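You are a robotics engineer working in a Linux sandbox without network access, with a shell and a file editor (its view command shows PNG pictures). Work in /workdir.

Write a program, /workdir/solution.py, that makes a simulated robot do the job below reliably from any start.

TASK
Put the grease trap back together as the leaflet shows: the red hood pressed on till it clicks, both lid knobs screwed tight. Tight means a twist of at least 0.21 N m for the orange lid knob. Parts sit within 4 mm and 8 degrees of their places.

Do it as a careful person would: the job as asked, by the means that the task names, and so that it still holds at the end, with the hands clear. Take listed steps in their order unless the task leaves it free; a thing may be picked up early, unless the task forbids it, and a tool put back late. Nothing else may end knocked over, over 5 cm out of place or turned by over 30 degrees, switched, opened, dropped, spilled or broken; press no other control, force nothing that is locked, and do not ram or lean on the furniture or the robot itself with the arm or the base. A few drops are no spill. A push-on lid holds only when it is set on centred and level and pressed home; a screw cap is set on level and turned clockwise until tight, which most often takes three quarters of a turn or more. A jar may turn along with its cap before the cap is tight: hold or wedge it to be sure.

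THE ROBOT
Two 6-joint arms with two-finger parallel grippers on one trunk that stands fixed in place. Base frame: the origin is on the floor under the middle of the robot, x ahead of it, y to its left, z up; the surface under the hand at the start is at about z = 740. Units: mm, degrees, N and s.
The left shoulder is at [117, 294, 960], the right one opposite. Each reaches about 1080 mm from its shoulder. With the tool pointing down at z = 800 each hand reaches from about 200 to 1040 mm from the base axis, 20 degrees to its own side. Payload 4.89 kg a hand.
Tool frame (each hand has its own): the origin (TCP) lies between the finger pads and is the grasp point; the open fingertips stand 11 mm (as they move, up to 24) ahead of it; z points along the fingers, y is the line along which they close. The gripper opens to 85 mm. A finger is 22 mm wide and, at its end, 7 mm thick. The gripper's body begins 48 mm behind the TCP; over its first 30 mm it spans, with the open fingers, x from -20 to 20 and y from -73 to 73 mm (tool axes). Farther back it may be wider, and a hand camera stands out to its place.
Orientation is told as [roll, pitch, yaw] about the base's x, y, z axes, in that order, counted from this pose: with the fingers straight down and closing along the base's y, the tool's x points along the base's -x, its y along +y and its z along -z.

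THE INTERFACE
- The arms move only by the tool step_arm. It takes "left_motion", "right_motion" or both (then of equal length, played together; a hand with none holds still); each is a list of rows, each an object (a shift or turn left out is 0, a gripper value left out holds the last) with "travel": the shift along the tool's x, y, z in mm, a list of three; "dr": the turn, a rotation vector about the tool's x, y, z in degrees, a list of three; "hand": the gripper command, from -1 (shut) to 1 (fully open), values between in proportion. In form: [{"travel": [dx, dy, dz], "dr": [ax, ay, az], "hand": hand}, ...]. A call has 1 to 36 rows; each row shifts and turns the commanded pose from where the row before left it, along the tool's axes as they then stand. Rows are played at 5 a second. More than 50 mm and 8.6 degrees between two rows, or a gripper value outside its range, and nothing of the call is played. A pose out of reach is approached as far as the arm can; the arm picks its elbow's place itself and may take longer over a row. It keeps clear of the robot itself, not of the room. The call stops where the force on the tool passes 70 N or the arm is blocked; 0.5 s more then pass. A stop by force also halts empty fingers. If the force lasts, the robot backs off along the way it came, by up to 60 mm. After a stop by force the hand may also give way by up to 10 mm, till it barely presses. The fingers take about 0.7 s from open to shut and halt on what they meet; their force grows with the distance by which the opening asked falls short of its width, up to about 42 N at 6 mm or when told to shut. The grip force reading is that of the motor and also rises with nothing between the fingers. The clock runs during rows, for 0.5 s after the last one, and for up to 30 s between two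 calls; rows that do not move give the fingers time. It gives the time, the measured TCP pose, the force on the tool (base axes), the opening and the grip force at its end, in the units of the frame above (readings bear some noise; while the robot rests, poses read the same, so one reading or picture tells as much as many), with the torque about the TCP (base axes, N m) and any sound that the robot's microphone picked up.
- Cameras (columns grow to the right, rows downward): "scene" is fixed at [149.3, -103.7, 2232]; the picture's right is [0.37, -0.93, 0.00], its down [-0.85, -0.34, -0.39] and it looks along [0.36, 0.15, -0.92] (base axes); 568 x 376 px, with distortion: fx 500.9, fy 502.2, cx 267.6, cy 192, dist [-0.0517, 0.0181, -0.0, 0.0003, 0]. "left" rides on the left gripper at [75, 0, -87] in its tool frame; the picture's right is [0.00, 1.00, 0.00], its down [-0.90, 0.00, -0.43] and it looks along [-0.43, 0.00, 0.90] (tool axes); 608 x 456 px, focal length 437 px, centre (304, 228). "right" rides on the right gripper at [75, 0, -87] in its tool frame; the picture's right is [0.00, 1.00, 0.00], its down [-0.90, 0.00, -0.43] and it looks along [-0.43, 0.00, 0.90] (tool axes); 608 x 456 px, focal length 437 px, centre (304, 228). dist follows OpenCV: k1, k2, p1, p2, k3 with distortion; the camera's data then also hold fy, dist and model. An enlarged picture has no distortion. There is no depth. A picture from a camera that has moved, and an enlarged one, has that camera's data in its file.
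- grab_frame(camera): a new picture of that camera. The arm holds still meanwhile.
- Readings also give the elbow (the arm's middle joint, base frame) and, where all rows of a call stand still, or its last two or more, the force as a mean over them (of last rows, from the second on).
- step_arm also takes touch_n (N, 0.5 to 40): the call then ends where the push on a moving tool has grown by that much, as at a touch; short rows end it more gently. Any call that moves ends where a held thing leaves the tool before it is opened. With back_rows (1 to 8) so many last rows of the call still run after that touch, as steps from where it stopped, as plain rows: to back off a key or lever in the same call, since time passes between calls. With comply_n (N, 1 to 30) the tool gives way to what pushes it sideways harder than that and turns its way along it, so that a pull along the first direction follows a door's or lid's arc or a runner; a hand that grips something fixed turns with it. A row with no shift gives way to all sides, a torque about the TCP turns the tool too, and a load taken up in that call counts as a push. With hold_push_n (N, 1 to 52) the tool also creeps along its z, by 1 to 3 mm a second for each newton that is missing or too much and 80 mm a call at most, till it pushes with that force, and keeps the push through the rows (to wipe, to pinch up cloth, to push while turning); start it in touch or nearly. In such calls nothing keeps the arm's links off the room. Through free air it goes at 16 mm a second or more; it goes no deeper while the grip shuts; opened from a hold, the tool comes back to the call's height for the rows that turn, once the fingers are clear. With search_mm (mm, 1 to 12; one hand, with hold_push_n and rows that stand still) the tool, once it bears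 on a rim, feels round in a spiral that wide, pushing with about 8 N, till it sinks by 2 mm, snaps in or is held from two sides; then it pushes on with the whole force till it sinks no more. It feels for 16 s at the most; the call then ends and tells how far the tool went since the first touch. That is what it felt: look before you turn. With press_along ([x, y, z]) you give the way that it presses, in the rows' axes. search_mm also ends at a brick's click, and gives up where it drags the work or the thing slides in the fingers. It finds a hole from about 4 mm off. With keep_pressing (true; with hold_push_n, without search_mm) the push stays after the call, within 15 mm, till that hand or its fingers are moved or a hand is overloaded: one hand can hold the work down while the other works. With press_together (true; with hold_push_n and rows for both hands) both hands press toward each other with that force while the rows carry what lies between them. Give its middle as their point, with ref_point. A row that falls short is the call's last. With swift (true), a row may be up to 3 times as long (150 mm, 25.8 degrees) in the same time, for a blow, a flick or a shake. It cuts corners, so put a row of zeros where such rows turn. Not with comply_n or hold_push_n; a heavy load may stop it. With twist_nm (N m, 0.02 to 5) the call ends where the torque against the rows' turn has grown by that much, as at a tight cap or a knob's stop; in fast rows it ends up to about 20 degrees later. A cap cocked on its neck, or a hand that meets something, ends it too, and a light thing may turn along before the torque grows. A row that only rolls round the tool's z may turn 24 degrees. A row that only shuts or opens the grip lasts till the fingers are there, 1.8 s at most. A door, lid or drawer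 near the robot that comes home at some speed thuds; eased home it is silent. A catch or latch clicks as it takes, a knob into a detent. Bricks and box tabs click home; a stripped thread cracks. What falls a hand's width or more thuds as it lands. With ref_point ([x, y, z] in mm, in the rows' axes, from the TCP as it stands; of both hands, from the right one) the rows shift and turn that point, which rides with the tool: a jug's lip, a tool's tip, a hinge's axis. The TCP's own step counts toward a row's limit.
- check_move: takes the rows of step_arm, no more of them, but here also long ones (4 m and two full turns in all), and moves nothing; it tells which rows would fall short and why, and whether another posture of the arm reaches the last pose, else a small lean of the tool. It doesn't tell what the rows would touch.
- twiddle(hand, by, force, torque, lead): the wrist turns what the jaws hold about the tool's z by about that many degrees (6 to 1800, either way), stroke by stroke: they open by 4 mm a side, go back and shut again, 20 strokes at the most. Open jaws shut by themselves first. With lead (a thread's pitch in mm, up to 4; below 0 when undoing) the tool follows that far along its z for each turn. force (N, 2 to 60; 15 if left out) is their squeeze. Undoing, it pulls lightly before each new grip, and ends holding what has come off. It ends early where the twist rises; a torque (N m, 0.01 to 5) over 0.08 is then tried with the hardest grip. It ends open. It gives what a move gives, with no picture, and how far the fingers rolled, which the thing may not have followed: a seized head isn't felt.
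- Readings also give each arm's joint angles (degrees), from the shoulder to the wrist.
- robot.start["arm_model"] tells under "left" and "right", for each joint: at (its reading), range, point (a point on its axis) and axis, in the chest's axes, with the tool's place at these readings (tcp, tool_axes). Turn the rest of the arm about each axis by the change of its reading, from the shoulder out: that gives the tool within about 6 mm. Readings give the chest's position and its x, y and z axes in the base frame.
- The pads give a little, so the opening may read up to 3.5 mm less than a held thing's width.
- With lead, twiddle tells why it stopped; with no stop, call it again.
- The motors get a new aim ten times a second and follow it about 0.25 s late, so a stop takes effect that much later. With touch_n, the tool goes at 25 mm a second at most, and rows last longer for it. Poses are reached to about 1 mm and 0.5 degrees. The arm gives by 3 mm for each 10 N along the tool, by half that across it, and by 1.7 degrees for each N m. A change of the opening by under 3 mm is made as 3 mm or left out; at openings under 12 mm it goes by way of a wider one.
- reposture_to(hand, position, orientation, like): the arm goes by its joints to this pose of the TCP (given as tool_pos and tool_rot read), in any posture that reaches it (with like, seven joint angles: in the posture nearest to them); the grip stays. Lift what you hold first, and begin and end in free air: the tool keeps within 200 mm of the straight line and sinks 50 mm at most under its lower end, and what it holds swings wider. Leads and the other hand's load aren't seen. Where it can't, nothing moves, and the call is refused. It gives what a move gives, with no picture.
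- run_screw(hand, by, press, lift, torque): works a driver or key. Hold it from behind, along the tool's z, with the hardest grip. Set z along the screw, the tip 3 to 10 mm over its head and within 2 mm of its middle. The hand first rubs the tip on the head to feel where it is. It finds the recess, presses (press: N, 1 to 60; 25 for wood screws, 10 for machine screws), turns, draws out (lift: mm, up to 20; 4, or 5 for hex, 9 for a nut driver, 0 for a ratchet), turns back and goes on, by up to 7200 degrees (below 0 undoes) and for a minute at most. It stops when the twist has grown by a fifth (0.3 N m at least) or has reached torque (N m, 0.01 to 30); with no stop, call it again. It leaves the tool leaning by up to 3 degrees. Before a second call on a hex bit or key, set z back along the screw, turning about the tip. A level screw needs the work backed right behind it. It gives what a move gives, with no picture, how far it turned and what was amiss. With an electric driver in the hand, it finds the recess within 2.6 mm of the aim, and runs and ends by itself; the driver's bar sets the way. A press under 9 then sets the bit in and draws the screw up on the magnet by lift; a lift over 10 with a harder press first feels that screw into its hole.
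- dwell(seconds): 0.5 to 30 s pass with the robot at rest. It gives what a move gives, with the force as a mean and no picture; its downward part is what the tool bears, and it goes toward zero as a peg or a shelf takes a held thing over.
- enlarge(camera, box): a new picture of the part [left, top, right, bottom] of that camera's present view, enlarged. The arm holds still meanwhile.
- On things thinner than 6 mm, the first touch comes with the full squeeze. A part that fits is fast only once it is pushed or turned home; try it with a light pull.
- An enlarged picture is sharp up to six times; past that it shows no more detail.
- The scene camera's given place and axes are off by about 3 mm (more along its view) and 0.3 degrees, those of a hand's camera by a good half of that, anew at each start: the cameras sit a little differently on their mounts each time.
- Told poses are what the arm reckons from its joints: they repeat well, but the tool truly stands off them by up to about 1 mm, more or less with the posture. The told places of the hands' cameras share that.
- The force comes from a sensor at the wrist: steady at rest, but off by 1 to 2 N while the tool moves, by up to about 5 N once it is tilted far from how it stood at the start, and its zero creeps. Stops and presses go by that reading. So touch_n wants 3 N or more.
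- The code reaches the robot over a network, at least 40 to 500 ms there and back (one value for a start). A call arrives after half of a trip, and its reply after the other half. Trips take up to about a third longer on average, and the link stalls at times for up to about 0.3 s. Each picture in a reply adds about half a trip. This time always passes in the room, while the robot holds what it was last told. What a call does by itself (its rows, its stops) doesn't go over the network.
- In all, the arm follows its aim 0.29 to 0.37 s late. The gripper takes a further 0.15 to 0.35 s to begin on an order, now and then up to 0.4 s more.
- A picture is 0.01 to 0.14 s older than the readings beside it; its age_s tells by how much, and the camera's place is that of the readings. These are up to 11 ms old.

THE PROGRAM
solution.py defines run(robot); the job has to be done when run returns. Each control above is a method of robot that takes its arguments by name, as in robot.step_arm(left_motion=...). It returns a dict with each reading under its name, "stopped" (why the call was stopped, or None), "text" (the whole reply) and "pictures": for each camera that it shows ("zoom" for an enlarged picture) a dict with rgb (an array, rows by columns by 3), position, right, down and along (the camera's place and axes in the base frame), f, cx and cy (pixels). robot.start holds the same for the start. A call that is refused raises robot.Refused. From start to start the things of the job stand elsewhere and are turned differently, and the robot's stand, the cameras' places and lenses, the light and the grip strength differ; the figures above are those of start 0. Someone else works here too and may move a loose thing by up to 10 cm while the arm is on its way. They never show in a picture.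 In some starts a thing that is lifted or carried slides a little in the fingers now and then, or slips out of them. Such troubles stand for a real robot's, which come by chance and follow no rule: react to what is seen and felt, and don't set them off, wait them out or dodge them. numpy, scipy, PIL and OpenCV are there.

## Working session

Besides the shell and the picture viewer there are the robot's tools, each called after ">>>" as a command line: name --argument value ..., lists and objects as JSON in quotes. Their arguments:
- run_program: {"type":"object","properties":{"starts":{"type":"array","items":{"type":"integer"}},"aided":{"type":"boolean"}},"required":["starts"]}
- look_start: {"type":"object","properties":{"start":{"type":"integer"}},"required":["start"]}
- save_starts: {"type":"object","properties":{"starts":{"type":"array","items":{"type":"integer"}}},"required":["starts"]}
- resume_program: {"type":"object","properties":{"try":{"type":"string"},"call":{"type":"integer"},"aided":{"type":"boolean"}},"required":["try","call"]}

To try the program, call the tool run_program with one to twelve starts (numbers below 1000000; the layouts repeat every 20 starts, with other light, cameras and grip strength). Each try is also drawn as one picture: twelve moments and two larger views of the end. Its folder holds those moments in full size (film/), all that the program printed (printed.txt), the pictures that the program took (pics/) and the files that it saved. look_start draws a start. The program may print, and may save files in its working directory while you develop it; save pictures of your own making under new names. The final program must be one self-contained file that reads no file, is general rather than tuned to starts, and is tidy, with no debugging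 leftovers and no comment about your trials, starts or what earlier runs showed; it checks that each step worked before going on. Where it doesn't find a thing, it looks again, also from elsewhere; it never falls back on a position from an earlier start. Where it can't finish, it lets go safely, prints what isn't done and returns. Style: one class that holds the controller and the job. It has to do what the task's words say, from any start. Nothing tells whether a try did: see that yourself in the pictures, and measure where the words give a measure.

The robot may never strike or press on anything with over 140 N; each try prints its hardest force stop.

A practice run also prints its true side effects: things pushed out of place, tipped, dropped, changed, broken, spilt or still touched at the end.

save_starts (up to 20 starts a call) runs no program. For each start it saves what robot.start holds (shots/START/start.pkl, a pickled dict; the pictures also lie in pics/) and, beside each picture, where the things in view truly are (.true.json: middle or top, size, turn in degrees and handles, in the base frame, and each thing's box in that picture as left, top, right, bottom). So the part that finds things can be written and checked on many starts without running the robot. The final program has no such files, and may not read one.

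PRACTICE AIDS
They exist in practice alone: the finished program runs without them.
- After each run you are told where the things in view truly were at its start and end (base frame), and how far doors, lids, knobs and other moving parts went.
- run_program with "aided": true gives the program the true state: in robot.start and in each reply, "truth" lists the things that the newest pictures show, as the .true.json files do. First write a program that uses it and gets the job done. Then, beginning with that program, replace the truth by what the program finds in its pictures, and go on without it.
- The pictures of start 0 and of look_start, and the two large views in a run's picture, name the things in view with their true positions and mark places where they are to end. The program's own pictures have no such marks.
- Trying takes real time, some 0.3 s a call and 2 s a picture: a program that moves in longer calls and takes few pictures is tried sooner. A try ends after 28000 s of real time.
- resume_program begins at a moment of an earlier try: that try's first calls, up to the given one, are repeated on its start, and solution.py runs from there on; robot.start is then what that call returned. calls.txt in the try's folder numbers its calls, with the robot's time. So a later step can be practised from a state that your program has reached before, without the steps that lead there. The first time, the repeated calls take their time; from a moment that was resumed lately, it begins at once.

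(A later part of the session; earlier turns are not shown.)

View /workdir/tmp/leaf.png

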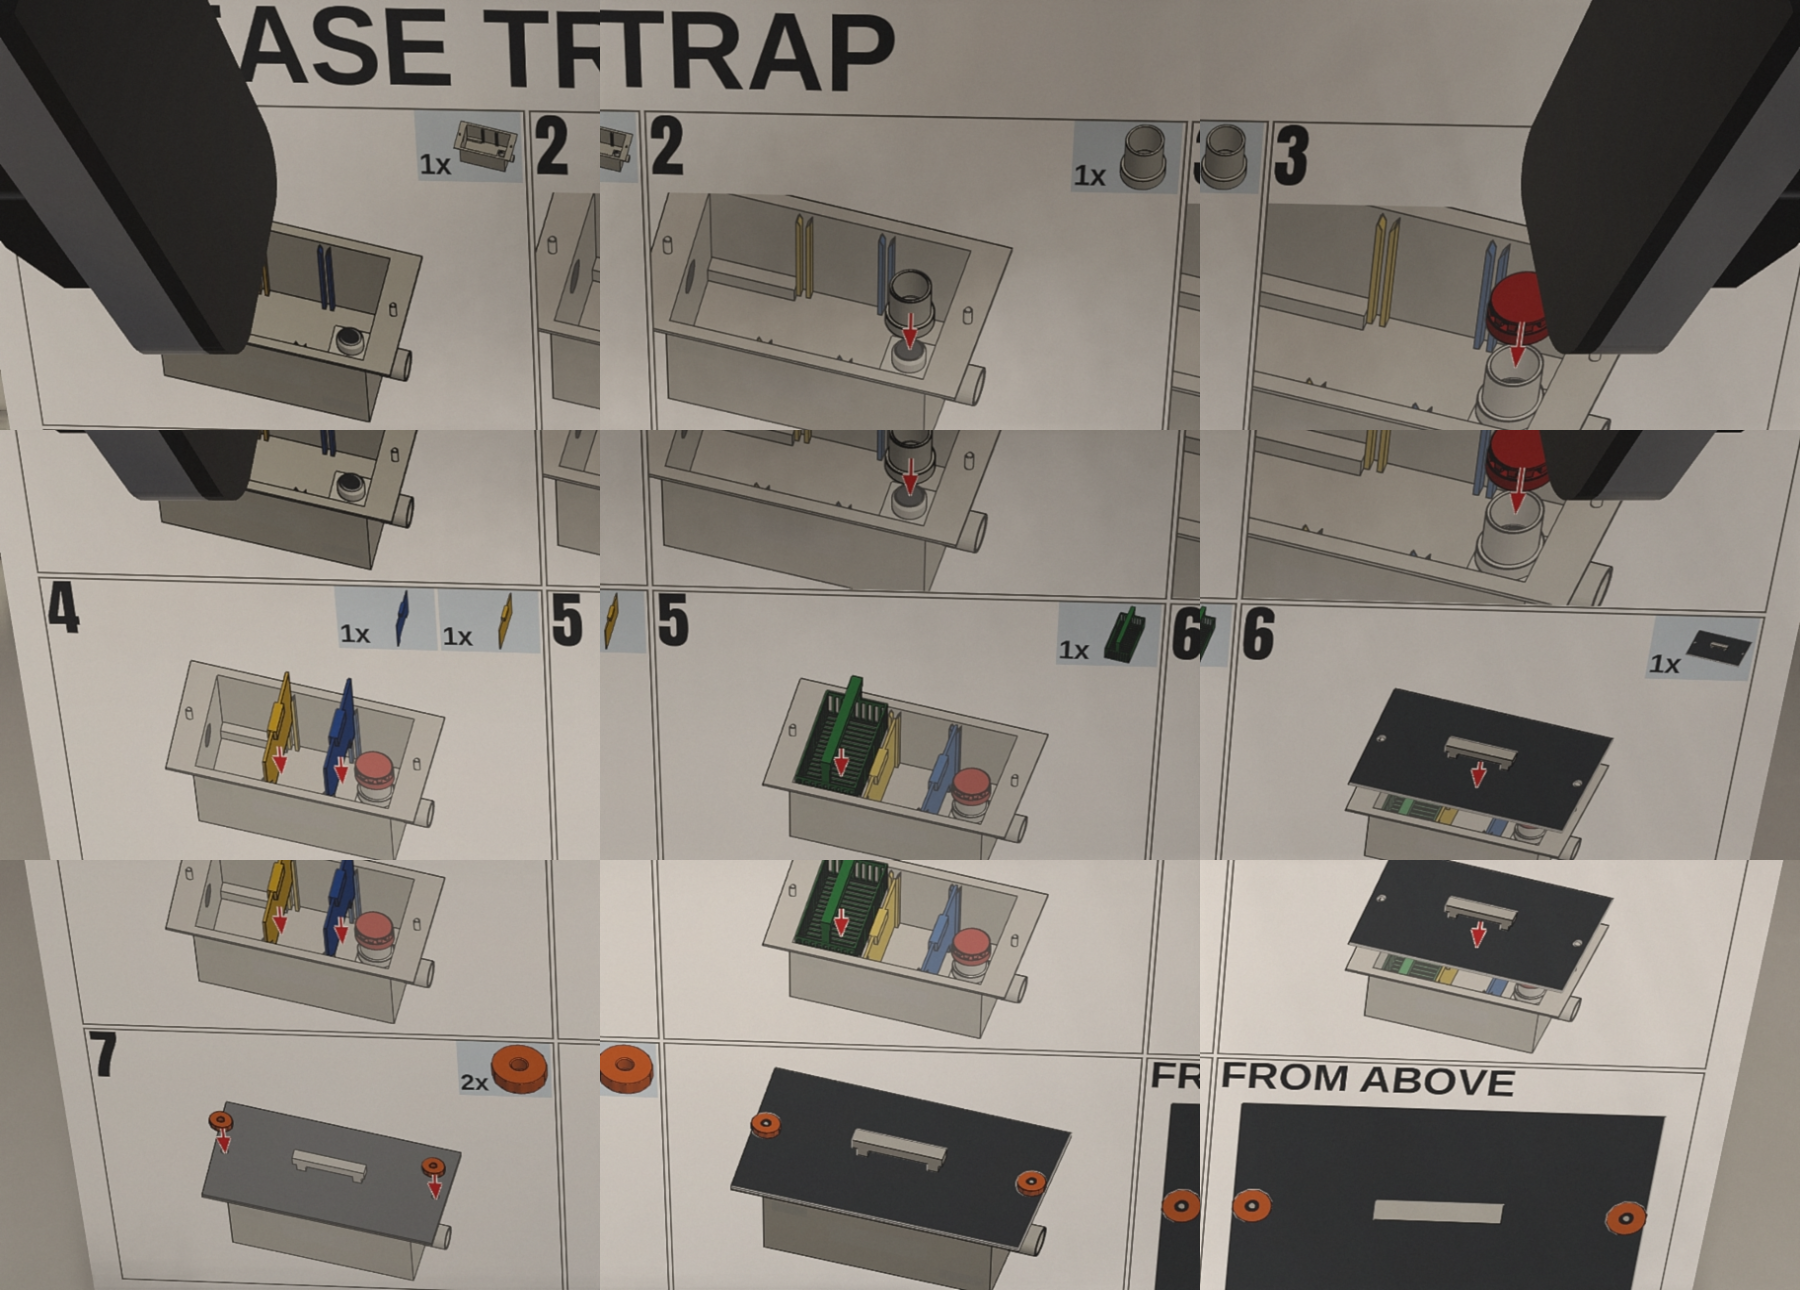

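View /workdir/tmp/t.png

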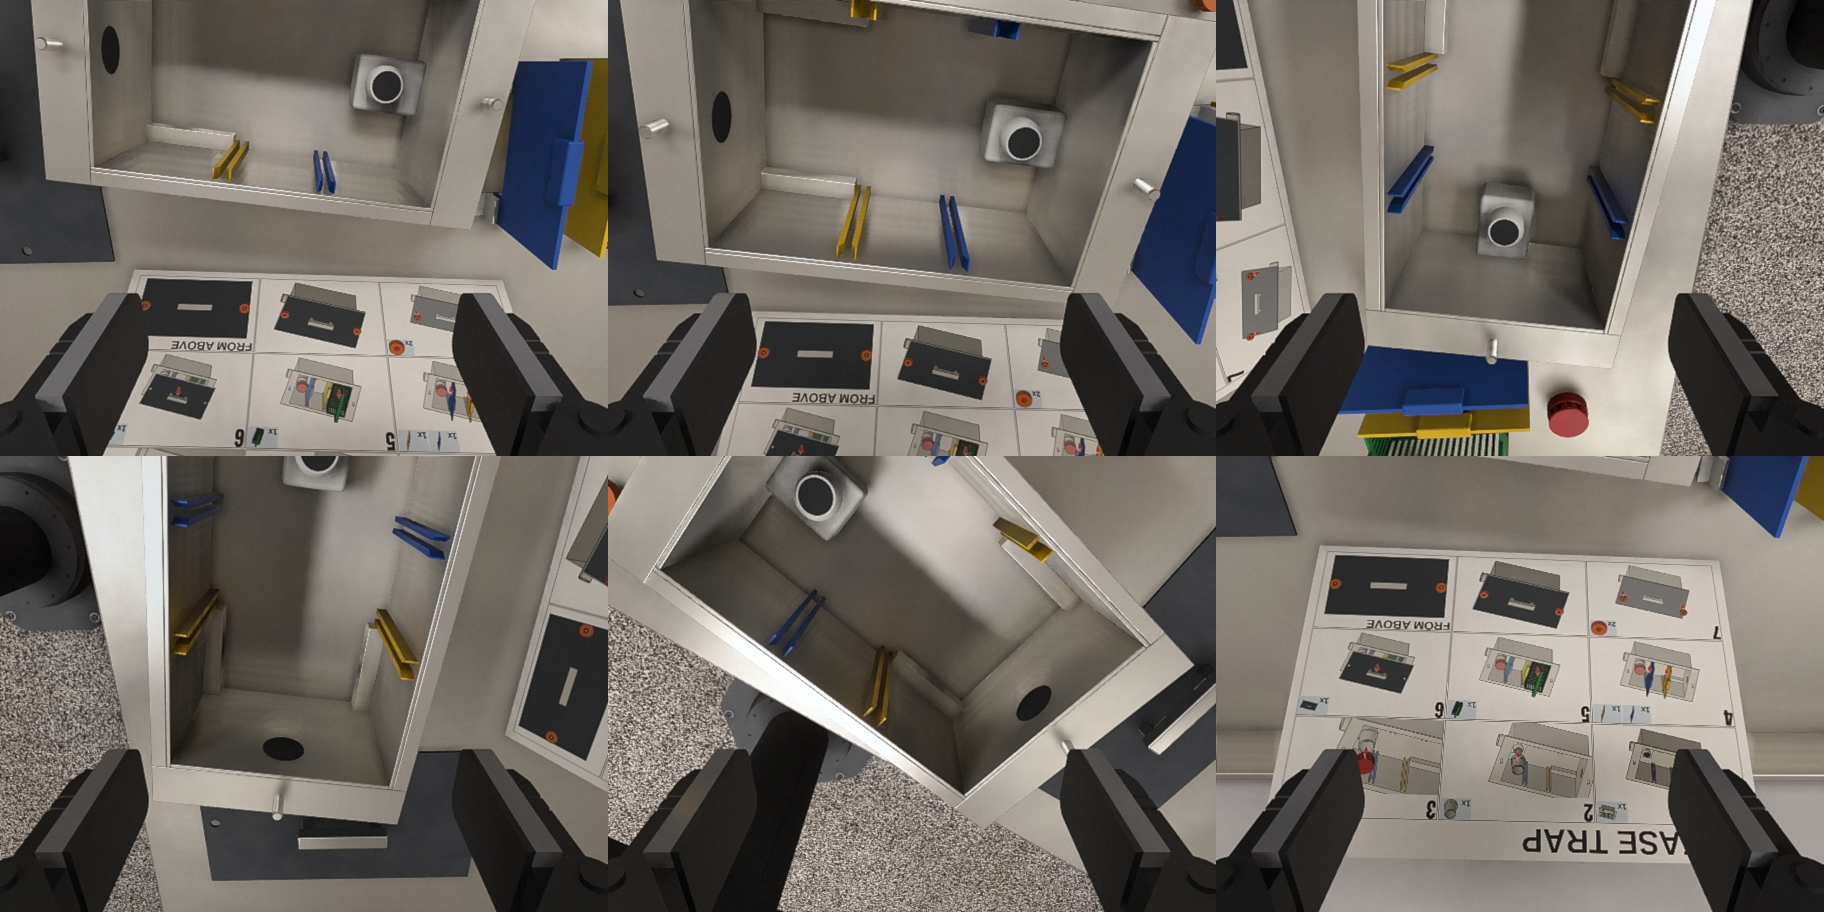

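```bash
cd /workdir; cat > tmp/reach.py <<'EOF'
import json,pickle,numpy as np
for i in range(20):
    d=json.load(open(f'shots/{i}/pics/000_scene.true.json'))
    s=pickle.load(open(f'shots/{i}/start.pkl','rb'))
    am=s['arm_model']; c=np.array(s['chest position'])
    bl=np.array(am['left']['point'][0])+c; br=np.array(am['right']['point'][0])+c
    T={t['name']:t for t in d['things']}
    t=T['steel grease trap']; a=np.radians(t['yaw']); u=np.array([np.cos(a),np.sin(a)]); p=np.array(t['centre'][:2])
    f=lambda q:(int(np.linalg.norm(q-bl[:2])),int(np.linalg.norm(q-br[:2])))
    print(i,bl,br,'in',f(p-147*u),'bask',f(p-85*u),'mid',f(p),'spig',f(p+100*u),'out',f(p+147*u),'| basket',f(np.array(T['green strainer basket']['centre'][:2])),'lid',f(np.array(T['grey trap lid']['centre'][:2])), 'blue',f(np.array(T['blue baffle']['centre'][:2])))
print(am)
EOF
python3 tmp/reach.py
```

```text
0 [ 60.2 420.1 959.9] [  60.2 -419.9  959.9] in (751, 658) bask (718, 698) mid (679, 758) spig (644, 834) out (633, 871) | basket (672, 1086) lid (897, 653) blue (665, 961)
1 [ 60.  420.  959.9] [  60.  -420.   959.9] in (915, 976) bask (861, 919) mid (789, 843) spig (708, 757) out (672, 717) | basket (703, 973) lid (891, 702) blue (684, 1057)
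2 [ 60.  420.  960.1] [  60.  -420.   960.1] in (690, 792) bask (748, 837) mid (828, 901) spig (923, 980) out (968, 1019) | basket (795, 1255) lid (894, 728) blue (813, 1116)
3 [ 60.1 420.1 959.8] [  60.1 -419.9  959.8] in (660, 832) bask (684, 788) mid (725, 732) spig (782, 674) out (812, 651) | basket (759, 1115) lid (897, 580) blue (618, 921)
4 [ 59.9 420.  960. ] [  59.9 -420.   960. ] in (595, 494) bask (609, 553) mid (638, 634) spig (684, 731) out (709, 776) | basket (679, 1057) lid (896, 545) blue (630, 882)
5 [ 60.  420.1 960.1] [  60.  -419.9  960.1] in (623, 780) bask (684, 812) mid (768, 861) spig (866, 926) out (913, 958) | basket (644, 1139) lid (983, 758) blue (760, 1062)
6 [ 60.2 419.9 960.1] [  60.2 -420.1  960.1] in (671, 726) bask (732, 757) mid (815, 804) spig (914, 867) out (961, 899) | basket (893, 1187) lid (1049, 704) blue (812, 1016)
7 [ 60.  419.8 960. ] [  60.  -420.2  960. ] in (624, 948) bask (647, 908) mid (686, 857) spig (742, 805) out (771, 783) | basket (756, 1264) lid (849, 661) blue (747, 1109)
8 [ 59.9 419.9 959.9] [  59.9 -420.1  959.9] in (520, 690) bask (575, 724) mid (653, 777) spig (747, 845) out (792, 879) | basket (638, 1093) lid (830, 647) blue (667, 998)
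9 [ 59.8 419.9 959.9] [  59.8 -420.1  959.9] in (701, 902) bask (725, 862) mid (764, 812) spig (819, 761) out (848, 740) | basket (645, 1094) lid (1049, 774) blue (564, 874)
10 [ 60.  419.8 960. ] [  60.  -420.2  960. ] in (749, 916) bask (767, 873) mid (797, 817) spig (843, 759) out (868, 735) | basket (909, 1267) lid (1030, 724) blue (672, 961)
11 [ 60.1 420.  960. ] [  60.1 -420.   960. ] in (795, 587) bask (757, 624) mid (711, 680) spig (667, 753) out (651, 790) | basket (577, 1013) lid (932, 500) blue (688, 898)
12 [ 60.1 420.  960. ] [  60.1 -420.   960. ] in (512, 639) bask (574, 649) mid (658, 672) spig (757, 711) out (804, 733) | basket (571, 1030) lid (888, 523) blue (589, 851)
13 [ 59.9 420.  960. ] [  59.9 -420.   960. ] in (423, 1098) bask (452, 1080) mid (503, 1062) spig (573, 1049) out (609, 1046) | basket (495, 1299) lid (718, 1016) blue (477, 1194)
14 [ 60.1 420.2 960. ] [  60.1 -419.8  960. ] in (598, 837) bask (626, 794) mid (671, 740) spig (734, 684) out (766, 662) | basket (459, 1045) lid (880, 598) blue (608, 926)
15 [ 60.  420.1 960. ] [  60.  -419.9  960. ] in (820, 799) bask (801, 842) mid (783, 905) spig (773, 984) out (773, 1022) | basket (608, 1152) lid (891, 694) blue (746, 1085)
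16 [ 60.  420.  959.9] [  60.  -420.   959.9] in (756, 970) bask (766, 924) mid (788, 864) spig (825, 799) out (846, 771) | basket (822, 1250) lid (931, 711) blue (738, 1030)
17 [ 60.  420.1 960.2] [  60.  -419.9  960.2] in (597, 658) bask (649, 699) mid (724, 761) spig (814, 838) out (857, 876) | basket (644, 1093) lid (959, 654) blue (776, 978)
18 [ 60.1 420.  960. ] [  60.1 -420.   960. ] in (713, 642) bask (747, 701) mid (799, 783) spig (867, 880) out (901, 926) | basket (790, 1192) lid (975, 687) blue (729, 992)
19 [ 60.  420.  959.9] [  60.  -420.   959.9] in (679, 936) bask (691, 889) mid (716, 826) spig (757, 759) out (780, 730) | basket (770, 1206) lid (891, 689) blue (724, 1051)
{'left': {'at': [-11.64, -9.35, 0.0, 109.48, 100.12, 90.0, -11.64], 'range': [[-170.0, 170.0], [-95.0, 112.0], [0.0, 0.0], [2.0, 164.0], [-66.0, 273.0], [-170.0, 170.0], [-175.0, 175.0]], 'point': [[60.0, 420.0, 0.0], [87.8, 284.8, 0.0], [87.8, 284.8, 0.0], [-6.2, 399.2, 419.4], [371.8, 477.0, 350.4], [397.4, 352.7, 350.4], [495.3, 372.8, 250.3]], 'axis': [[0.0, 0.0, -1.0], [-0.2017, 0.9794, 0.0], [0.0, 0.0, 0.0], [-0.2017, 0.9794, 0.0], [0.2017, -0.9794, 0.0], [0.9795, 0.2017, -0.0002], [0.0003, 0.0, 1.0]], 'slides': [False, False, False, False, False, False, False], 'tcp': [495.3, 372.8, 108.3], 'tool_axes': [[-1.0, 0.0, 0.0003], [0.0, 1.0, 0.0], [-0.0003, 0.0, -1.0]]}, 'right': {'at': [15.95, 19.65, 0.0, 79.52, 99.18, 89.99, 15.96], 'range': [[-170.0, 170.0], [-95.0, 112.0], [0.0, 0.0], [2.0, 164.0], [-66.0, 273.0], [-170.0, 170.0], [-175.0, 175.0]], 'point': [[60.0, -420.0, 0.0], [22.1, -287.3, 0.0], [22.1, -287.3, 0.0], [195.5, -374.0, 400.2], [567.6, -267.7, 337.8], [532.7, -145.6, 337.8], [628.9, -118.1, 237.8]], 'axis': [[0.0, 0.0, 1.0], [-0.2747, 0.9615, 0.0], [0.0, 0.0, 0.0],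 [-0.2747, 0.9615, 0.0], [0.2747, -0.9615, 0.0], [-0.9615, -0.2747, -0.0002], [0.0001, 0.0001, -1.0]], 'slides': [False, False, False, False, False, False, False], 'tcp': [628.9, -118.1, 95.8], 'tool_axes': [[-1.0, 0.0002, -0.0001], [0.0002, 1.0, 0.0001], [0.0001, 0.0001, -1.0]]}}
```

```bash
cd /workdir; cat > base.py <<'EOF'
import numpy as np, pickle, cv2
from scipy.spatial.transform import Rotation as Rot
R0=np.diag([-1.,1,-1])
def rpy2R(r): return Rot.from_euler('xyz',r,degrees=True).as_matrix()@R0
CAMP=np.array([75.,0,-87]); 
def ik(h,p,R):
    s=1 if h=='left' else -1
    b=np.array([60,420*s,960.]); w=p-242*R[:,2]-b
    r=np.hypot(w[0],w[1])
    if r<140: return None
    head=np.arctan2(w[1],w[0])+s*np.arcsin(134/r)
    e=np.array([np.cos(head),np.sin(head),0]); n=np.array([-e[1],e[0],0])
    a=np.cross(R[:,2],n); a/=np.linalg.norm(a)
    w4=w-100*a; d=np.hypot(w4@e,w4[2])
    q6=np.degrees(np.arctan2(-R[:,0]@np.cross(R[:,2],a)*-1,-R[:,0]@a))
    return d,np.degrees(head),s*q6
class B:
    def __init__(s,robot):
        s.r=robot; s.last=robot.start; s.n=0
    def pose(s,h): return np.array(s.last[h+'_tool_pos'],float), rpy2R(s.last[h+'_tool_rot'])
    def rows(s,h,p,R,step=45,ang=8,hand=None):
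        p0,Ra=s.pose(h)
        rv=Rot.from_matrix(Ra.T@R).as_rotvec(degrees=True)
        n=int(max(1,np.ceil(np.linalg.norm(p-p0)/step),np.ceil(np.linalg.norm(rv)/ang)))
        out=[];Rc=Ra
        for i in range(n):
            d={'travel':[float(x) for x in Rc.T@(p-p0)/n],'dr':[float(x) for x in rv/n]}
            if hand is not None: d['hand']=hand
            out.append(d); Rc=Rc@Rot.from_rotvec(rv/n,degrees=True).as_matrix()
        return out
    def go(s,h,p,rpy,step=45,hand=None,**k):
        p=np.array(p,float)
        rows=s.rows(h,p,rpy2R(rpy),step,hand=hand)
        s.last=s.r.step_arm(**{h+'_motion':rows},**k)
        print(h,'go',p.round(1),rpy,'->',s.last[h+'_tool_pos'],s.last[h+'_tool_rot'],s.last['stopped'],s.last[h+'_force'],s.last[h+'_grip_width'],s.last[h+'_joint angles'][-4:],np.round(ik(h,*s.pose(h)),1))
        return s.last
    def save(s,name,pic,h):
        pic=dict(pic); pic['tool']=s.pose(h); pic['hand']=h
        pickle.dump(pic,open(name+'.pkl','wb'))
    def shot(s,h,name):
        s.last=o=s.r.grab_frame(camera=h); s.save(name,o['pictures'][h],h); return o['pictures'][h]
    def zoom(s,h,box,name):
        o=s.r.enlarge(camera=h,box=box); s.save(name,o['pictures']['zoom'],h); return o['pictures']['zoom']
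    def look(s,h,t,dist,pitch,yaw,name,z=None,row=200):
        R=rpy2R([0,pitch,yaw]); a=np.radians(25.5)
        along=np.array([-np.sin(a),0,np.cos(a)]); down=np.array([-np.cos(a),0,-np.sin(a)])
        d=along+down*(row-228)/437; d/=np.linalg.norm(d)
        p=np.array(t,float)-R@(CAMP+dist*d)
        s.go(h,p,[0,pitch,yaw]); s.last=s.r.dwell(seconds=0.5)
        s.shot(h,name)
        if z: s.zoom(h,[int(304-304/z),int(row-228/z),int(304+304/z),int(row+228/z)],name+'z')
EOF
cat base.py > solution.py; cat >> solution.py <<'EOF'
def run(robot):
    b=B(robot)
    b.go('right',[500,-400,1100],[0,0,0])
    H=[580,427,753];K=[544,308,748];S=[768,555,769];BA=[733,433,792];P=[710,312,805]
    b.look('left',H,260,25,0,'h0',4)
    b.look('left',H,260,-20,0,'h1',4)
    b.look('left',H,300,-45,0,'h2',4)
    b.look('left',K,300,-45,0,'k2',6)
    b.look('left',K,260,-20,0,'k1',6)
    b.look('left',K,300,25,0,'k0',6)
    b.look('left',S,300,-45,0,'s2',3.5)
    b.look('left',S,280,-15,0,'s1',3.5)
    b.look('left',S,280,10,0,'s0',3.5)
    b.look('left',BA,320,10,0,'b0',1.5)
    b.look('left',BA,320,-30,0,'b1',1.5)
    b.look('left',BA,320,-15,-90,'b2',1.5)
    b.look('left',P,320,-15,-90,'p0',1.5)
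    b.look('left',P,320,5,-90,'p1',1.5)
    b.look('left',P,320,0,0,'p2',1.5)
    b.look('left',P,320,-35,0,'p3',1.5)
    b.look('left',P,320,0,60,'p4',1.5)
    b.go('left',[500,500,1100],[0,0,0])
    L=[684,-225,759]
    b.look('right',L,400,15,0,'l0',3)
    b.look('right',L,380,0,90,'l1',3)
    b.look('right',L,300,-40,90,'l2',3)
    b.look('right',L,380,0,90,'l3')
    b.look('right',L,380,0,0,'l4')
    b.look('right',L,380,0,-90,'l5',3)
EOF
```

```text
(no output)
```

>>> run_program --starts '[0]'

```text
start 0: the program crashed; ended at 6 s after 4 calls; force stops 0; side effects: none; picture: runs/005_start0/film.png
truly, at the start (base frame, mm): steel grease trap middle [641.0, 68.0, 817.0], turned 83.0 degrees; yellow weir plate middle [709.0, 337.0, 800.0], turned -87.0 degrees; blue baffle middle [712.0, 287.0, 809.0], turned -87.0 degrees; green strainer basket middle [733.0, 433.0, 792.0], turned 96.0 degrees; white standpipe middle [768.0, 555.0, 769.0], turned 116.0 degrees; grey trap lid middle [684.0, -225.0, 759.0], turned 1.0 degrees; red pipe hood middle [580.0, 427.0, 753.0], turned 165.0 degrees; orange lid knob middle [544.0, 308.0, 748.0], turned -120.0 degrees; orange lid knob middle [755.0, -416.0, 748.0], turned -174.0 degrees; blue stacking post middle [670.0, 680.0, 775.0], turned -90.0 degrees; red clip middle [600.0, 675.0, 752.0], turned -90.0 degrees; blue stacking post middle [740.0, 680.0, 775.0], turned -90.0 degrees; yellow divider middle [665.0, 746.0, 776.0], turned 0.0 degrees; baffle stand middle [710.0, 312.0, 756.0], turned -87.0 degrees; yellow divider middle [665.0, 782.0, 776.0], turned 0.0 degrees; yellow divider middle [665.0, 818.0, 776.0], turned 0.0 degrees
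truly, at the end (base frame, mm): steel grease trap middle [641.0, 68.0, 817.0], turned 83.0 degrees; yellow weir plate middle [709.0, 337.0, 800.0], turned -87.0 degrees; blue baffle middle [712.0, 287.0, 809.0], turned -87.0 degrees; green strainer basket middle [733.0, 433.0, 792.0], turned 96.0 degrees; grey trap lid middle [684.0, -225.0, 759.0], turned 1.0 degrees; red pipe hood middle [580.0, 427.0, 753.0], turned 165.0 degrees; orange lid knob middle [544.0, 308.0, 748.0], turned -120.0 degrees; orange lid knob middle [755.0, -416.0, 748.0], turned -174.0 degrees; baffle stand middle [710.0, 312.0, 756.0], turned -87.0 degrees; blue stacking post middle [670.0, 680.0, 775.0], turned -90.0 degrees; red clip middle [600.0, 675.0, 752.0], turned -90.0 degrees; blue stacking post middle [740.0, 680.0, 775.0], turned -90.0 degrees; divider stand middle [665.0, 800.0, 753.0], turned -90.0 degrees; yellow divider middle [665.0, 818.0, 776.0], turned 0.0 degrees
right go [ 500. -400. 1100.] [0, 0, 0] -> [499.5, -400.0, 1099.8] [0.3, 0.0, 0.0] None [-0.6, 0.3, -0.1] 85.3 [105.1, 95.4, 89.7, -15.2] [497.6 -15.3 -15.3]
left go [625.6 427.  902.1] [0, 25, 0] -> [625.3, 426.5, 901.7] [0.1, 24.9, 0.0] None [-0.3, 0.0, 2.1] 85.3 [86.0, 91.0, 95.1, -11.0] [597.9  12.1 -11. ]
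Traceback (most recent call last):
  File "solution.py", line 56, in run
    b.look('left',H,260,25,0,'h0',4)
    ~~~~~~^^^^^^^^^^^^^^^^^^^^^^^^^^
  File "solution.py", line 50, in look
    s.shot(h,name)
    ~~~~~~^^^^^^^^
  File "solution.py", line 41, in shot
    s.last=o=s.r.grab_frame(camera=h); s.save(name,o['pictures'][h],h); return o['pictures'][h]
                                       ~~~~~~^^^^^^^^^^^^^^^^^^^^^^^^^
  File "solution.py", line 38, in save
    pic=dict(pic); pic['tool']=s.pose(h); pic['hand']=h
                               ~~~~~~^^^
  File "solution.py", line 20, in pose
    def pose(s,h): return np.array(s.last[h+'_tool_pos'],float), rpy2R(s.last[h+'_tool_rot'])
                                   ~~~~~~^^^^^^^^^^^^^^^
KeyError: 'left_tool_pos'
```

```bash
cd /workdir; sed -i "s/s.last=o=s.r.grab_frame/o=s.r.grab_frame/" base.py solution.py
```

```text
(no output)
```

>>> run_program --starts '[0]' --aided true

```text
start 0: the program ran to its end; ended at 97 s after 92 calls; force stops 0; side effects: none; picture: runs/006_start0/film.png
truly, at the start (base frame, mm): steel grease trap middle [641.0, 68.0, 817.0], turned 83.0 degrees; yellow weir plate middle [709.0, 337.0, 800.0], turned -87.0 degrees; blue baffle middle [712.0, 287.0, 809.0], turned -87.0 degrees; green strainer basket middle [733.0, 433.0, 792.0], turned 96.0 degrees; white standpipe middle [768.0, 555.0, 769.0], turned 116.0 degrees; grey trap lid middle [684.0, -225.0, 759.0], turned 1.0 degrees; red pipe hood middle [580.0, 427.0, 753.0], turned 165.0 degrees; orange lid knob middle [544.0, 308.0, 748.0], turned -120.0 degrees; orange lid knob middle [755.0, -416.0, 748.0], turned -174.0 degrees; blue stacking post middle [670.0, 680.0, 775.0], turned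 -90.0 degrees; red clip middle [600.0, 675.0, 752.0], turned -90.0 degrees; blue stacking post middle [740.0, 680.0, 775.0], turned -90.0 degrees; yellow divider middle [665.0, 746.0, 776.0], turned 0.0 degrees; baffle stand middle [710.0, 312.0, 756.0], turned -87.0 degrees; yellow divider middle [665.0, 782.0, 776.0], turned 0.0 degrees; yellow divider middle [665.0, 818.0, 776.0], turned 0.0 degrees
truly, at the end (base frame, mm): steel grease trap middle [641.0, 68.0, 817.0], turned 83.0 degrees; yellow weir plate middle [709.0, 337.0, 800.0], turned -87.0 degrees; blue baffle middle [712.0, 287.0, 809.0], turned -87.0 degrees; green strainer basket middle [733.0, 433.0, 792.0], turned 96.0 degrees; white standpipe middle [768.0, 555.0, 769.0], turned 116.0 degrees; grey trap lid middle [684.0, -225.0, 759.0], turned 1.0 degrees; red pipe hood middle [580.0, 427.0, 753.0], turned 165.0 degrees; orange lid knob middle [544.0, 308.0, 748.0], turned -120.0 degrees; orange lid knob middle [755.0, -416.0, 748.0], turned -174.0 degrees; red clip middle [600.0, 675.0, 752.0], turned -90.0 degrees; blue stacking post middle [670.0, 680.0, 775.0], turned -90.0 degrees; leaflet middle [956.0, 102.0, 873.0], turned -92.0 degrees; yellow divider middle [665.0, 746.0, 776.0], turned 0.0 degrees; blue stacking post middle [740.0, 680.0, 775.0], turned -90.0 degrees; baffle stand middle [710.0, 312.0, 756.0], turned -87.0 degrees
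5.3 [63.5, 93.7, 93.4, -20.1] [695.2  20.3 -20.1]
left go [ 726.1  433.  1006.5] [0, 10, 0] -> [726.4, 433.2, 1006.8] [0.1, 10.1, 0.0] None [-0.8, -0.1, 0.8] 85.3 [69.9, 89.9, 92.1, -11.8] [669.7  11.9 -11.7]
left go [589.9 433.  951.9] [0, -30, 0] -> [590.0, 433.0, 951.4] [0.1, -30.1, 0.0] None [0.8, -1.6, -0.9] 85.3 [131.7, 162.3, 79.8, -18.3] [335.3  20.9 -18.3]
left go [733.  529.9 983.5] [0, -15, -90] -> [732.7, 529.8, 983.2] [0.0, -14.8, -89.8] None [-0.5, -0.4, -0.5] 85.3 [76.8, 98.9, 76.6, -116.0] [ 640.5   25.4 -116. ]
left go [710.  408.9 996.5] [0, -15, -90] -> [709.8, 409.0, 997.7] [-0.2, -15.2, -90.0] None [0.3, -0.6, -0.2] 85.3 [84.1, 102.2, 75.4, -107.1] [ 607.2   16.5 -107.1]
left go [ 710.   337.5 1018.1] [0, 5, -90] -> [710.2, 337.0, 1018.2] [0.4, 5.1, -90.0] None [-0.3, 0.4, -0.1] 85.3 [81.5, 104.6, 95.1, -92.7] [619.5   2.6 -92.7]
left go [ 666.  312. 1015.] [0, 0, 0] -> [665.6, 312.3, 1014.2] [0.2, 0.3, 0.1] None [-0.5, 0.0, -0.2] 85.3 [89.0, 105.9, 90.2, -2.3] [582.9   2.4  -2.3]
left go [553.5 312.  951.8] [0, -35, 0] -> [553.8, 312.4, 951.6] [-0.3, -35.1, 0.2] None [0.7, -1.5, -0.8] 85.3 [137.9, 173.3, 87.4, -3.4] [294.7   4.4  -3.5]
left go [ 688.   273.9 1015. ] [0, 0, 60] -> [687.6, 273.4, 1015.0] [0.3, -0.2, 60.1] None [-0.6, 0.2, 0.1] 85.3 [83.7, 104.5, 90.3, 61.4] [608.9  -1.3  61.4]
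left go [ 500.  500. 1100.] [0, 0, 0] -> [500.1, 500.5, 1098.7] [-0.2, -0.2, -0.1] None [0.1, -0.2, 0.1] 85.3 [104.4, 95.8, 89.7, -28.1] [501.2  27.9 -28. ]
right go [ 686.3 -225.  1052.7] [0, 15, 0] -> [687.2, -225.9, 1053.3] [0.0, 15.1, -0.1] None [-0.5, -0.4, 0.0] 85.3 [61.4, 76.9, 88.7, 4.8] [702.8   4.9   4.9]
right go [ 684.  -291.3 1024.7] [0, 0, 90] -> [683.9, -289.9, 1023.6] [0.0, 0.0, 90.0] None [0.0, 0.2, 0.4] 85.3 [84.4, 104.0, 90.0, -90.4] [ 6.058e+02 -4.000e-01 -9.040e+01]
right go [ 684.  -376.1  882.2] [0, -40, 90] -> [684.7, -376.6, 883.1] [-0.5, -40.0, 90.1] None [0.6, 2.7, -0.1] 85.3 [97.2, 109.1, 53.4, -118.1] [ 541.   -22.4 -118.1]
right go [ 684.  -291.3 1024.7] [0, 0, 90] -> [684.4, -291.5, 1024.8] [0.1, -0.2, 90.4] None [-0.6, -0.1, -0.5] 85.3 [84.2, 103.7, 89.8, -91.0] [ 6.069e+02 -6.000e-01 -9.100e+01]
right go [ 617.7 -225.  1024.7] [0, 0, 0] -> [617.9, -224.7, 1024.6] [-0.1, 0.0, 0.0] None [-0.2, -0.3, -0.1] 85.3 [92.4, 105.8, 90.1, 6.3] [566.1   6.2   6.2]
right go [ 684.  -158.7 1024.7] [0, 0, -90] -> [683.8, -158.8, 1024.4] [-0.4, -0.2, -90.4] None [-1.1, 0.2, 0.3] 85.3 [76.3, 101.0, 90.1, 101.8] [642.9  11.3 101.7]
```

```bash
cd /workdir; cat > tmp/mont.py <<'EOF'
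import sys,pickle,cv2,numpy as np
run=sys.argv[1]; cols=int(sys.argv[2]); sc=float(sys.argv[3]); names=sys.argv[4:]
ims=[]
for n in names:
    im=pickle.load(open(f'{run}/{n}.pkl','rb'))['rgb'][:,:,::-1].copy()
    im=cv2.resize(im,(int(608*sc),int(456*sc)),interpolation=cv2.INTER_AREA if sc<1 else cv2.INTER_CUBIC)
    cv2.putText(im,n,(5,18),0,.6,(0,255,255),2); ims.append(im)
while len(ims)%cols: ims.append(ims[0]*0)
cv2.imwrite('tmp/m.png',np.vstack([np.hstack(ims[i:i+cols]) for i in range(0,len(ims),cols)]))
EOF
python3 tmp/mont.py runs/006_start0 3 0.85 h0z h1z h2z k0z k1z k2z s0z s1z s2z
```

```text
(no output)
```

View /workdir/tmp/m.png

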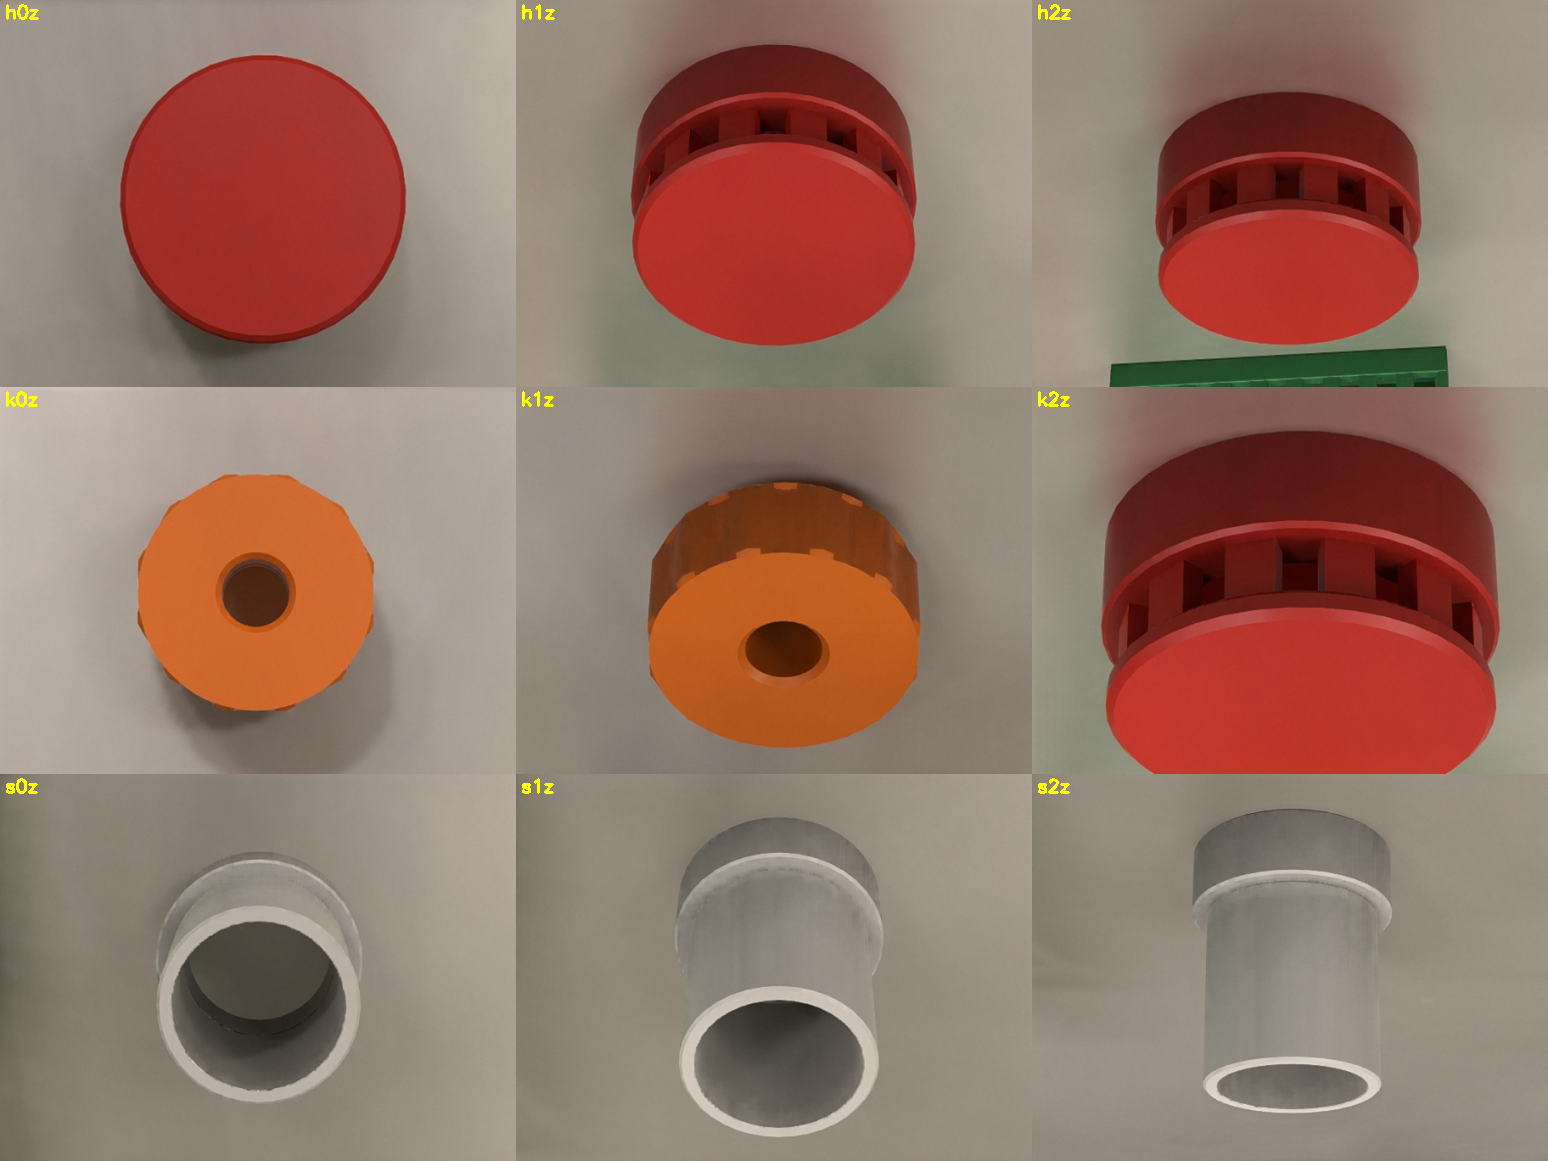

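```bash
cd /workdir; sed -n 4,7p runs/006_start0/printed.txt; python3 tmp/mont.py runs/006_start0 3 0.85 b0z b1z b2z p0z p1z p2z p3z l1z l2z
```

```text
left go [418.7 427.  862.5] [0, -45, 0] -> [457.1, 427.2, 875.2] [0.3, -34.1, 0.0] None [0.7, -1.9, -1.2] 85.3 [158.9, 186.4, 72.9, -27.4] [152.7  32.1 -27.4]
left go [382.7 308.  857.5] [0, -45, 0] -> [456.8, 425.7, 875.4] [0.3, -34.1, 0.0] None [0.4, -1.2, -0.9] 85.3 [159.0, 186.3, 73.0, -27.2] [152.5  31.8 -27.2]
left go [470.8 308.  885.6] [0, -20, 0] -> [469.8, 307.4, 885.6] [-0.2, -20.0, 0.2] None [-0.2, -0.9, -1.0] 85.3 [144.0, 161.1, 88.6, -3.5] [254.2   3.9  -3.5]
left go [591.8 308.  937. ] [0, 25, 0] -> [591.8, 307.8, 937.1] [0.3, 25.1, 0.2] None [-0.9, 0.6, 1.8] 85.3 [87.7, 87.1, 91.0, -1.6] [590.2   1.9  -1.5]
```

View /workdir/tmp/m.png

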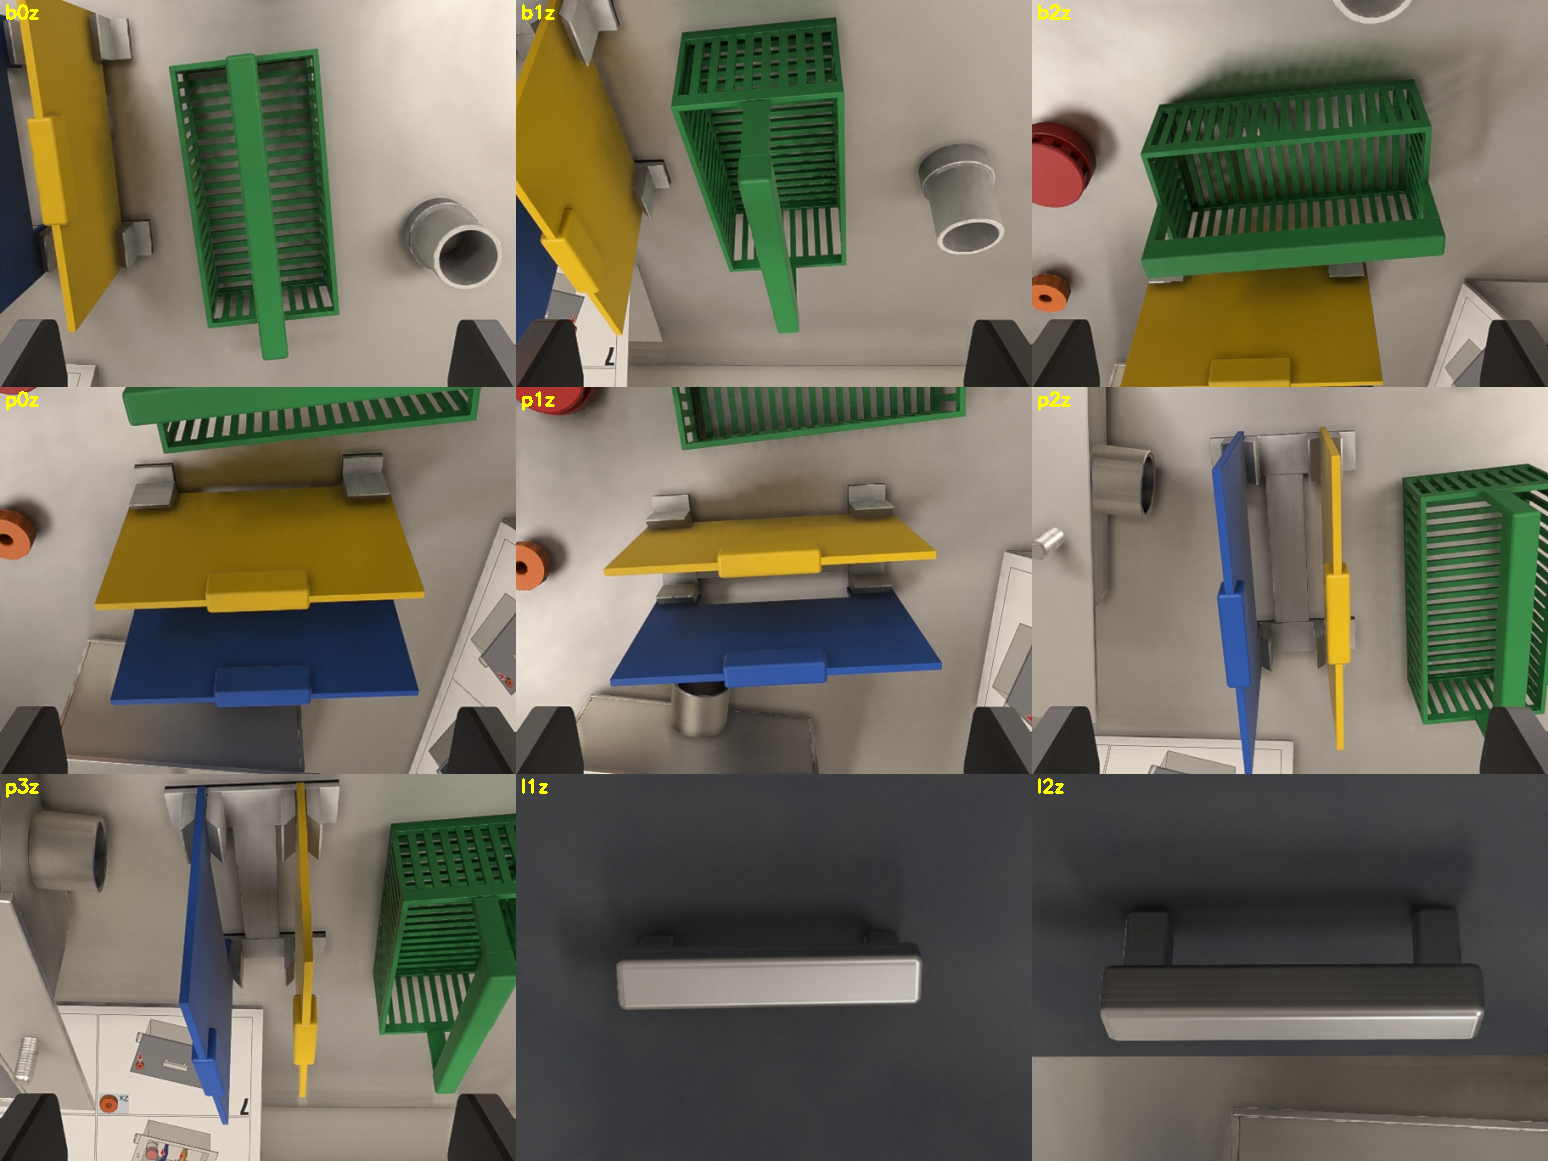

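```bash
cd /workdir; sed -i "s/        print(h,'go'/        print(file=open('log.txt','a'),*(h,'go'/; s/np.round(ik(h,\*s.pose(h)),1))/np.round(ik(h,*s.pose(h)),1)))/" base.py; cat base.py > solution.py; cat >> solution.py <<'EOF'
def run(robot):
    b=B(robot)
    b.go('right',[500,-400,1100],[0,0,0])
    a=np.radians(83); u=np.array([np.cos(a),np.sin(a),0]); v=np.array([-u[1],u[0],0]); c=np.array([641,68,0.])
    W=lambda x,y,z: c+x*u+y*v+[0,0,z]
    b.go('left',[600,200,1100],[0,0,0])
    b.look('left',W(0,0,860),350,5,-7,'T0',row=170)
    b.look('left',W(100,0,810),330,10,-7,'sp0',5)
    b.look('left',W(45,-78,840),300,-10,-7,'gb0',3.5)
    b.look('left',W(-40,-78,840),300,-10,-7,'gy0',3.5)
    b.look('left',W(147,0,885),220,-20,-7,'st0',6)
    b.look('left',W(0,0,860),350,0,-97,'T1',row=200)
    b.look('left',W(-40,-78,850),250,-10,-97,'gy1',3.5)
    b.look('left',W(45,-78,850),250,-10,-97,'gb1',3.5)
    b.look('left',W(100,0,810),330,15,-97,'sp1',5)
    b.go('left',[620,100,1080],[0,0,0])
    b.look('left',W(0,0,860),350,0,83,'T2',row=200)
    b.look('left',W(100,0,810),280,-15,83,'sp2',4)
    b.look('left',W(45,-78,850),250,-10,83,'gb2',3.5)
    b.look('left',W(0,0,860),330,0,150,'T3',row=200)
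    b.look('left',W(45,78,840),280,0,150,'gb3',3.5)
    b.look('left',W(-40,78,840),280,0,150,'gy3',3.5)
EOF
```

```text
(no output)
```

>>> run_program --starts '[0]' --aided true

```text
start 0: the program ran to its end; ended at 61 s after 59 calls; force stops 0; side effects: none; picture: runs/007_start0/film.png
truly, at the start (base frame, mm): steel grease trap middle [641.0, 68.0, 817.0], turned 83.0 degrees; yellow weir plate middle [709.0, 337.0, 800.0], turned -87.0 degrees; blue baffle middle [712.0, 287.0, 809.0], turned -87.0 degrees; green strainer basket middle [733.0, 433.0, 792.0], turned 96.0 degrees; white standpipe middle [768.0, 555.0, 769.0], turned 116.0 degrees; grey trap lid middle [684.0, -225.0, 759.0], turned 1.0 degrees; red pipe hood middle [580.0, 427.0, 753.0], turned 165.0 degrees; orange lid knob middle [544.0, 308.0, 748.0], turned -120.0 degrees; orange lid knob middle [755.0, -416.0, 748.0], turned -174.0 degrees; blue stacking post middle [670.0, 680.0, 775.0], turned -90.0 degrees; red clip middle [600.0, 675.0, 752.0], turned -90.0 degrees; blue stacking post middle [740.0, 680.0, 775.0], turned -90.0 degrees; yellow divider middle [665.0, 746.0, 776.0], turned 0.0 degrees; baffle stand middle [710.0, 312.0, 756.0], turned -87.0 degrees; yellow divider middle [665.0, 782.0, 776.0], turned 0.0 degrees; yellow divider middle [665.0, 818.0, 776.0], turned 0.0 degrees
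truly, at the end (base frame, mm): steel grease trap middle [641.0, 68.0, 817.0], turned 83.0 degrees; blue baffle middle [712.0, 287.0, 809.0], turned -87.0 degrees; green strainer basket middle [733.0, 433.0, 792.0], turned 96.0 degrees; white standpipe middle [768.0, 555.0, 769.0], turned 116.0 degrees; grey trap lid middle [684.0, -225.0, 759.0], turned 1.0 degrees; orange lid knob middle [544.0, 308.0, 748.0], turned -120.0 degrees; orange lid knob middle [755.0, -416.0, 748.0], turned -174.0 degrees; baffle stand middle [710.0, 312.0, 756.0], turned -87.0 degrees; leaflet middle [956.0, 102.0, 873.0], turned -92.0 degrees
```

```bash
cd /workdir; python3 tmp/mont.py runs/007_start0 3 1 sp0z sp2z st0z gb0z gy0z gy1z gb1z gb2z gb3z
```

```text
(no output)
```

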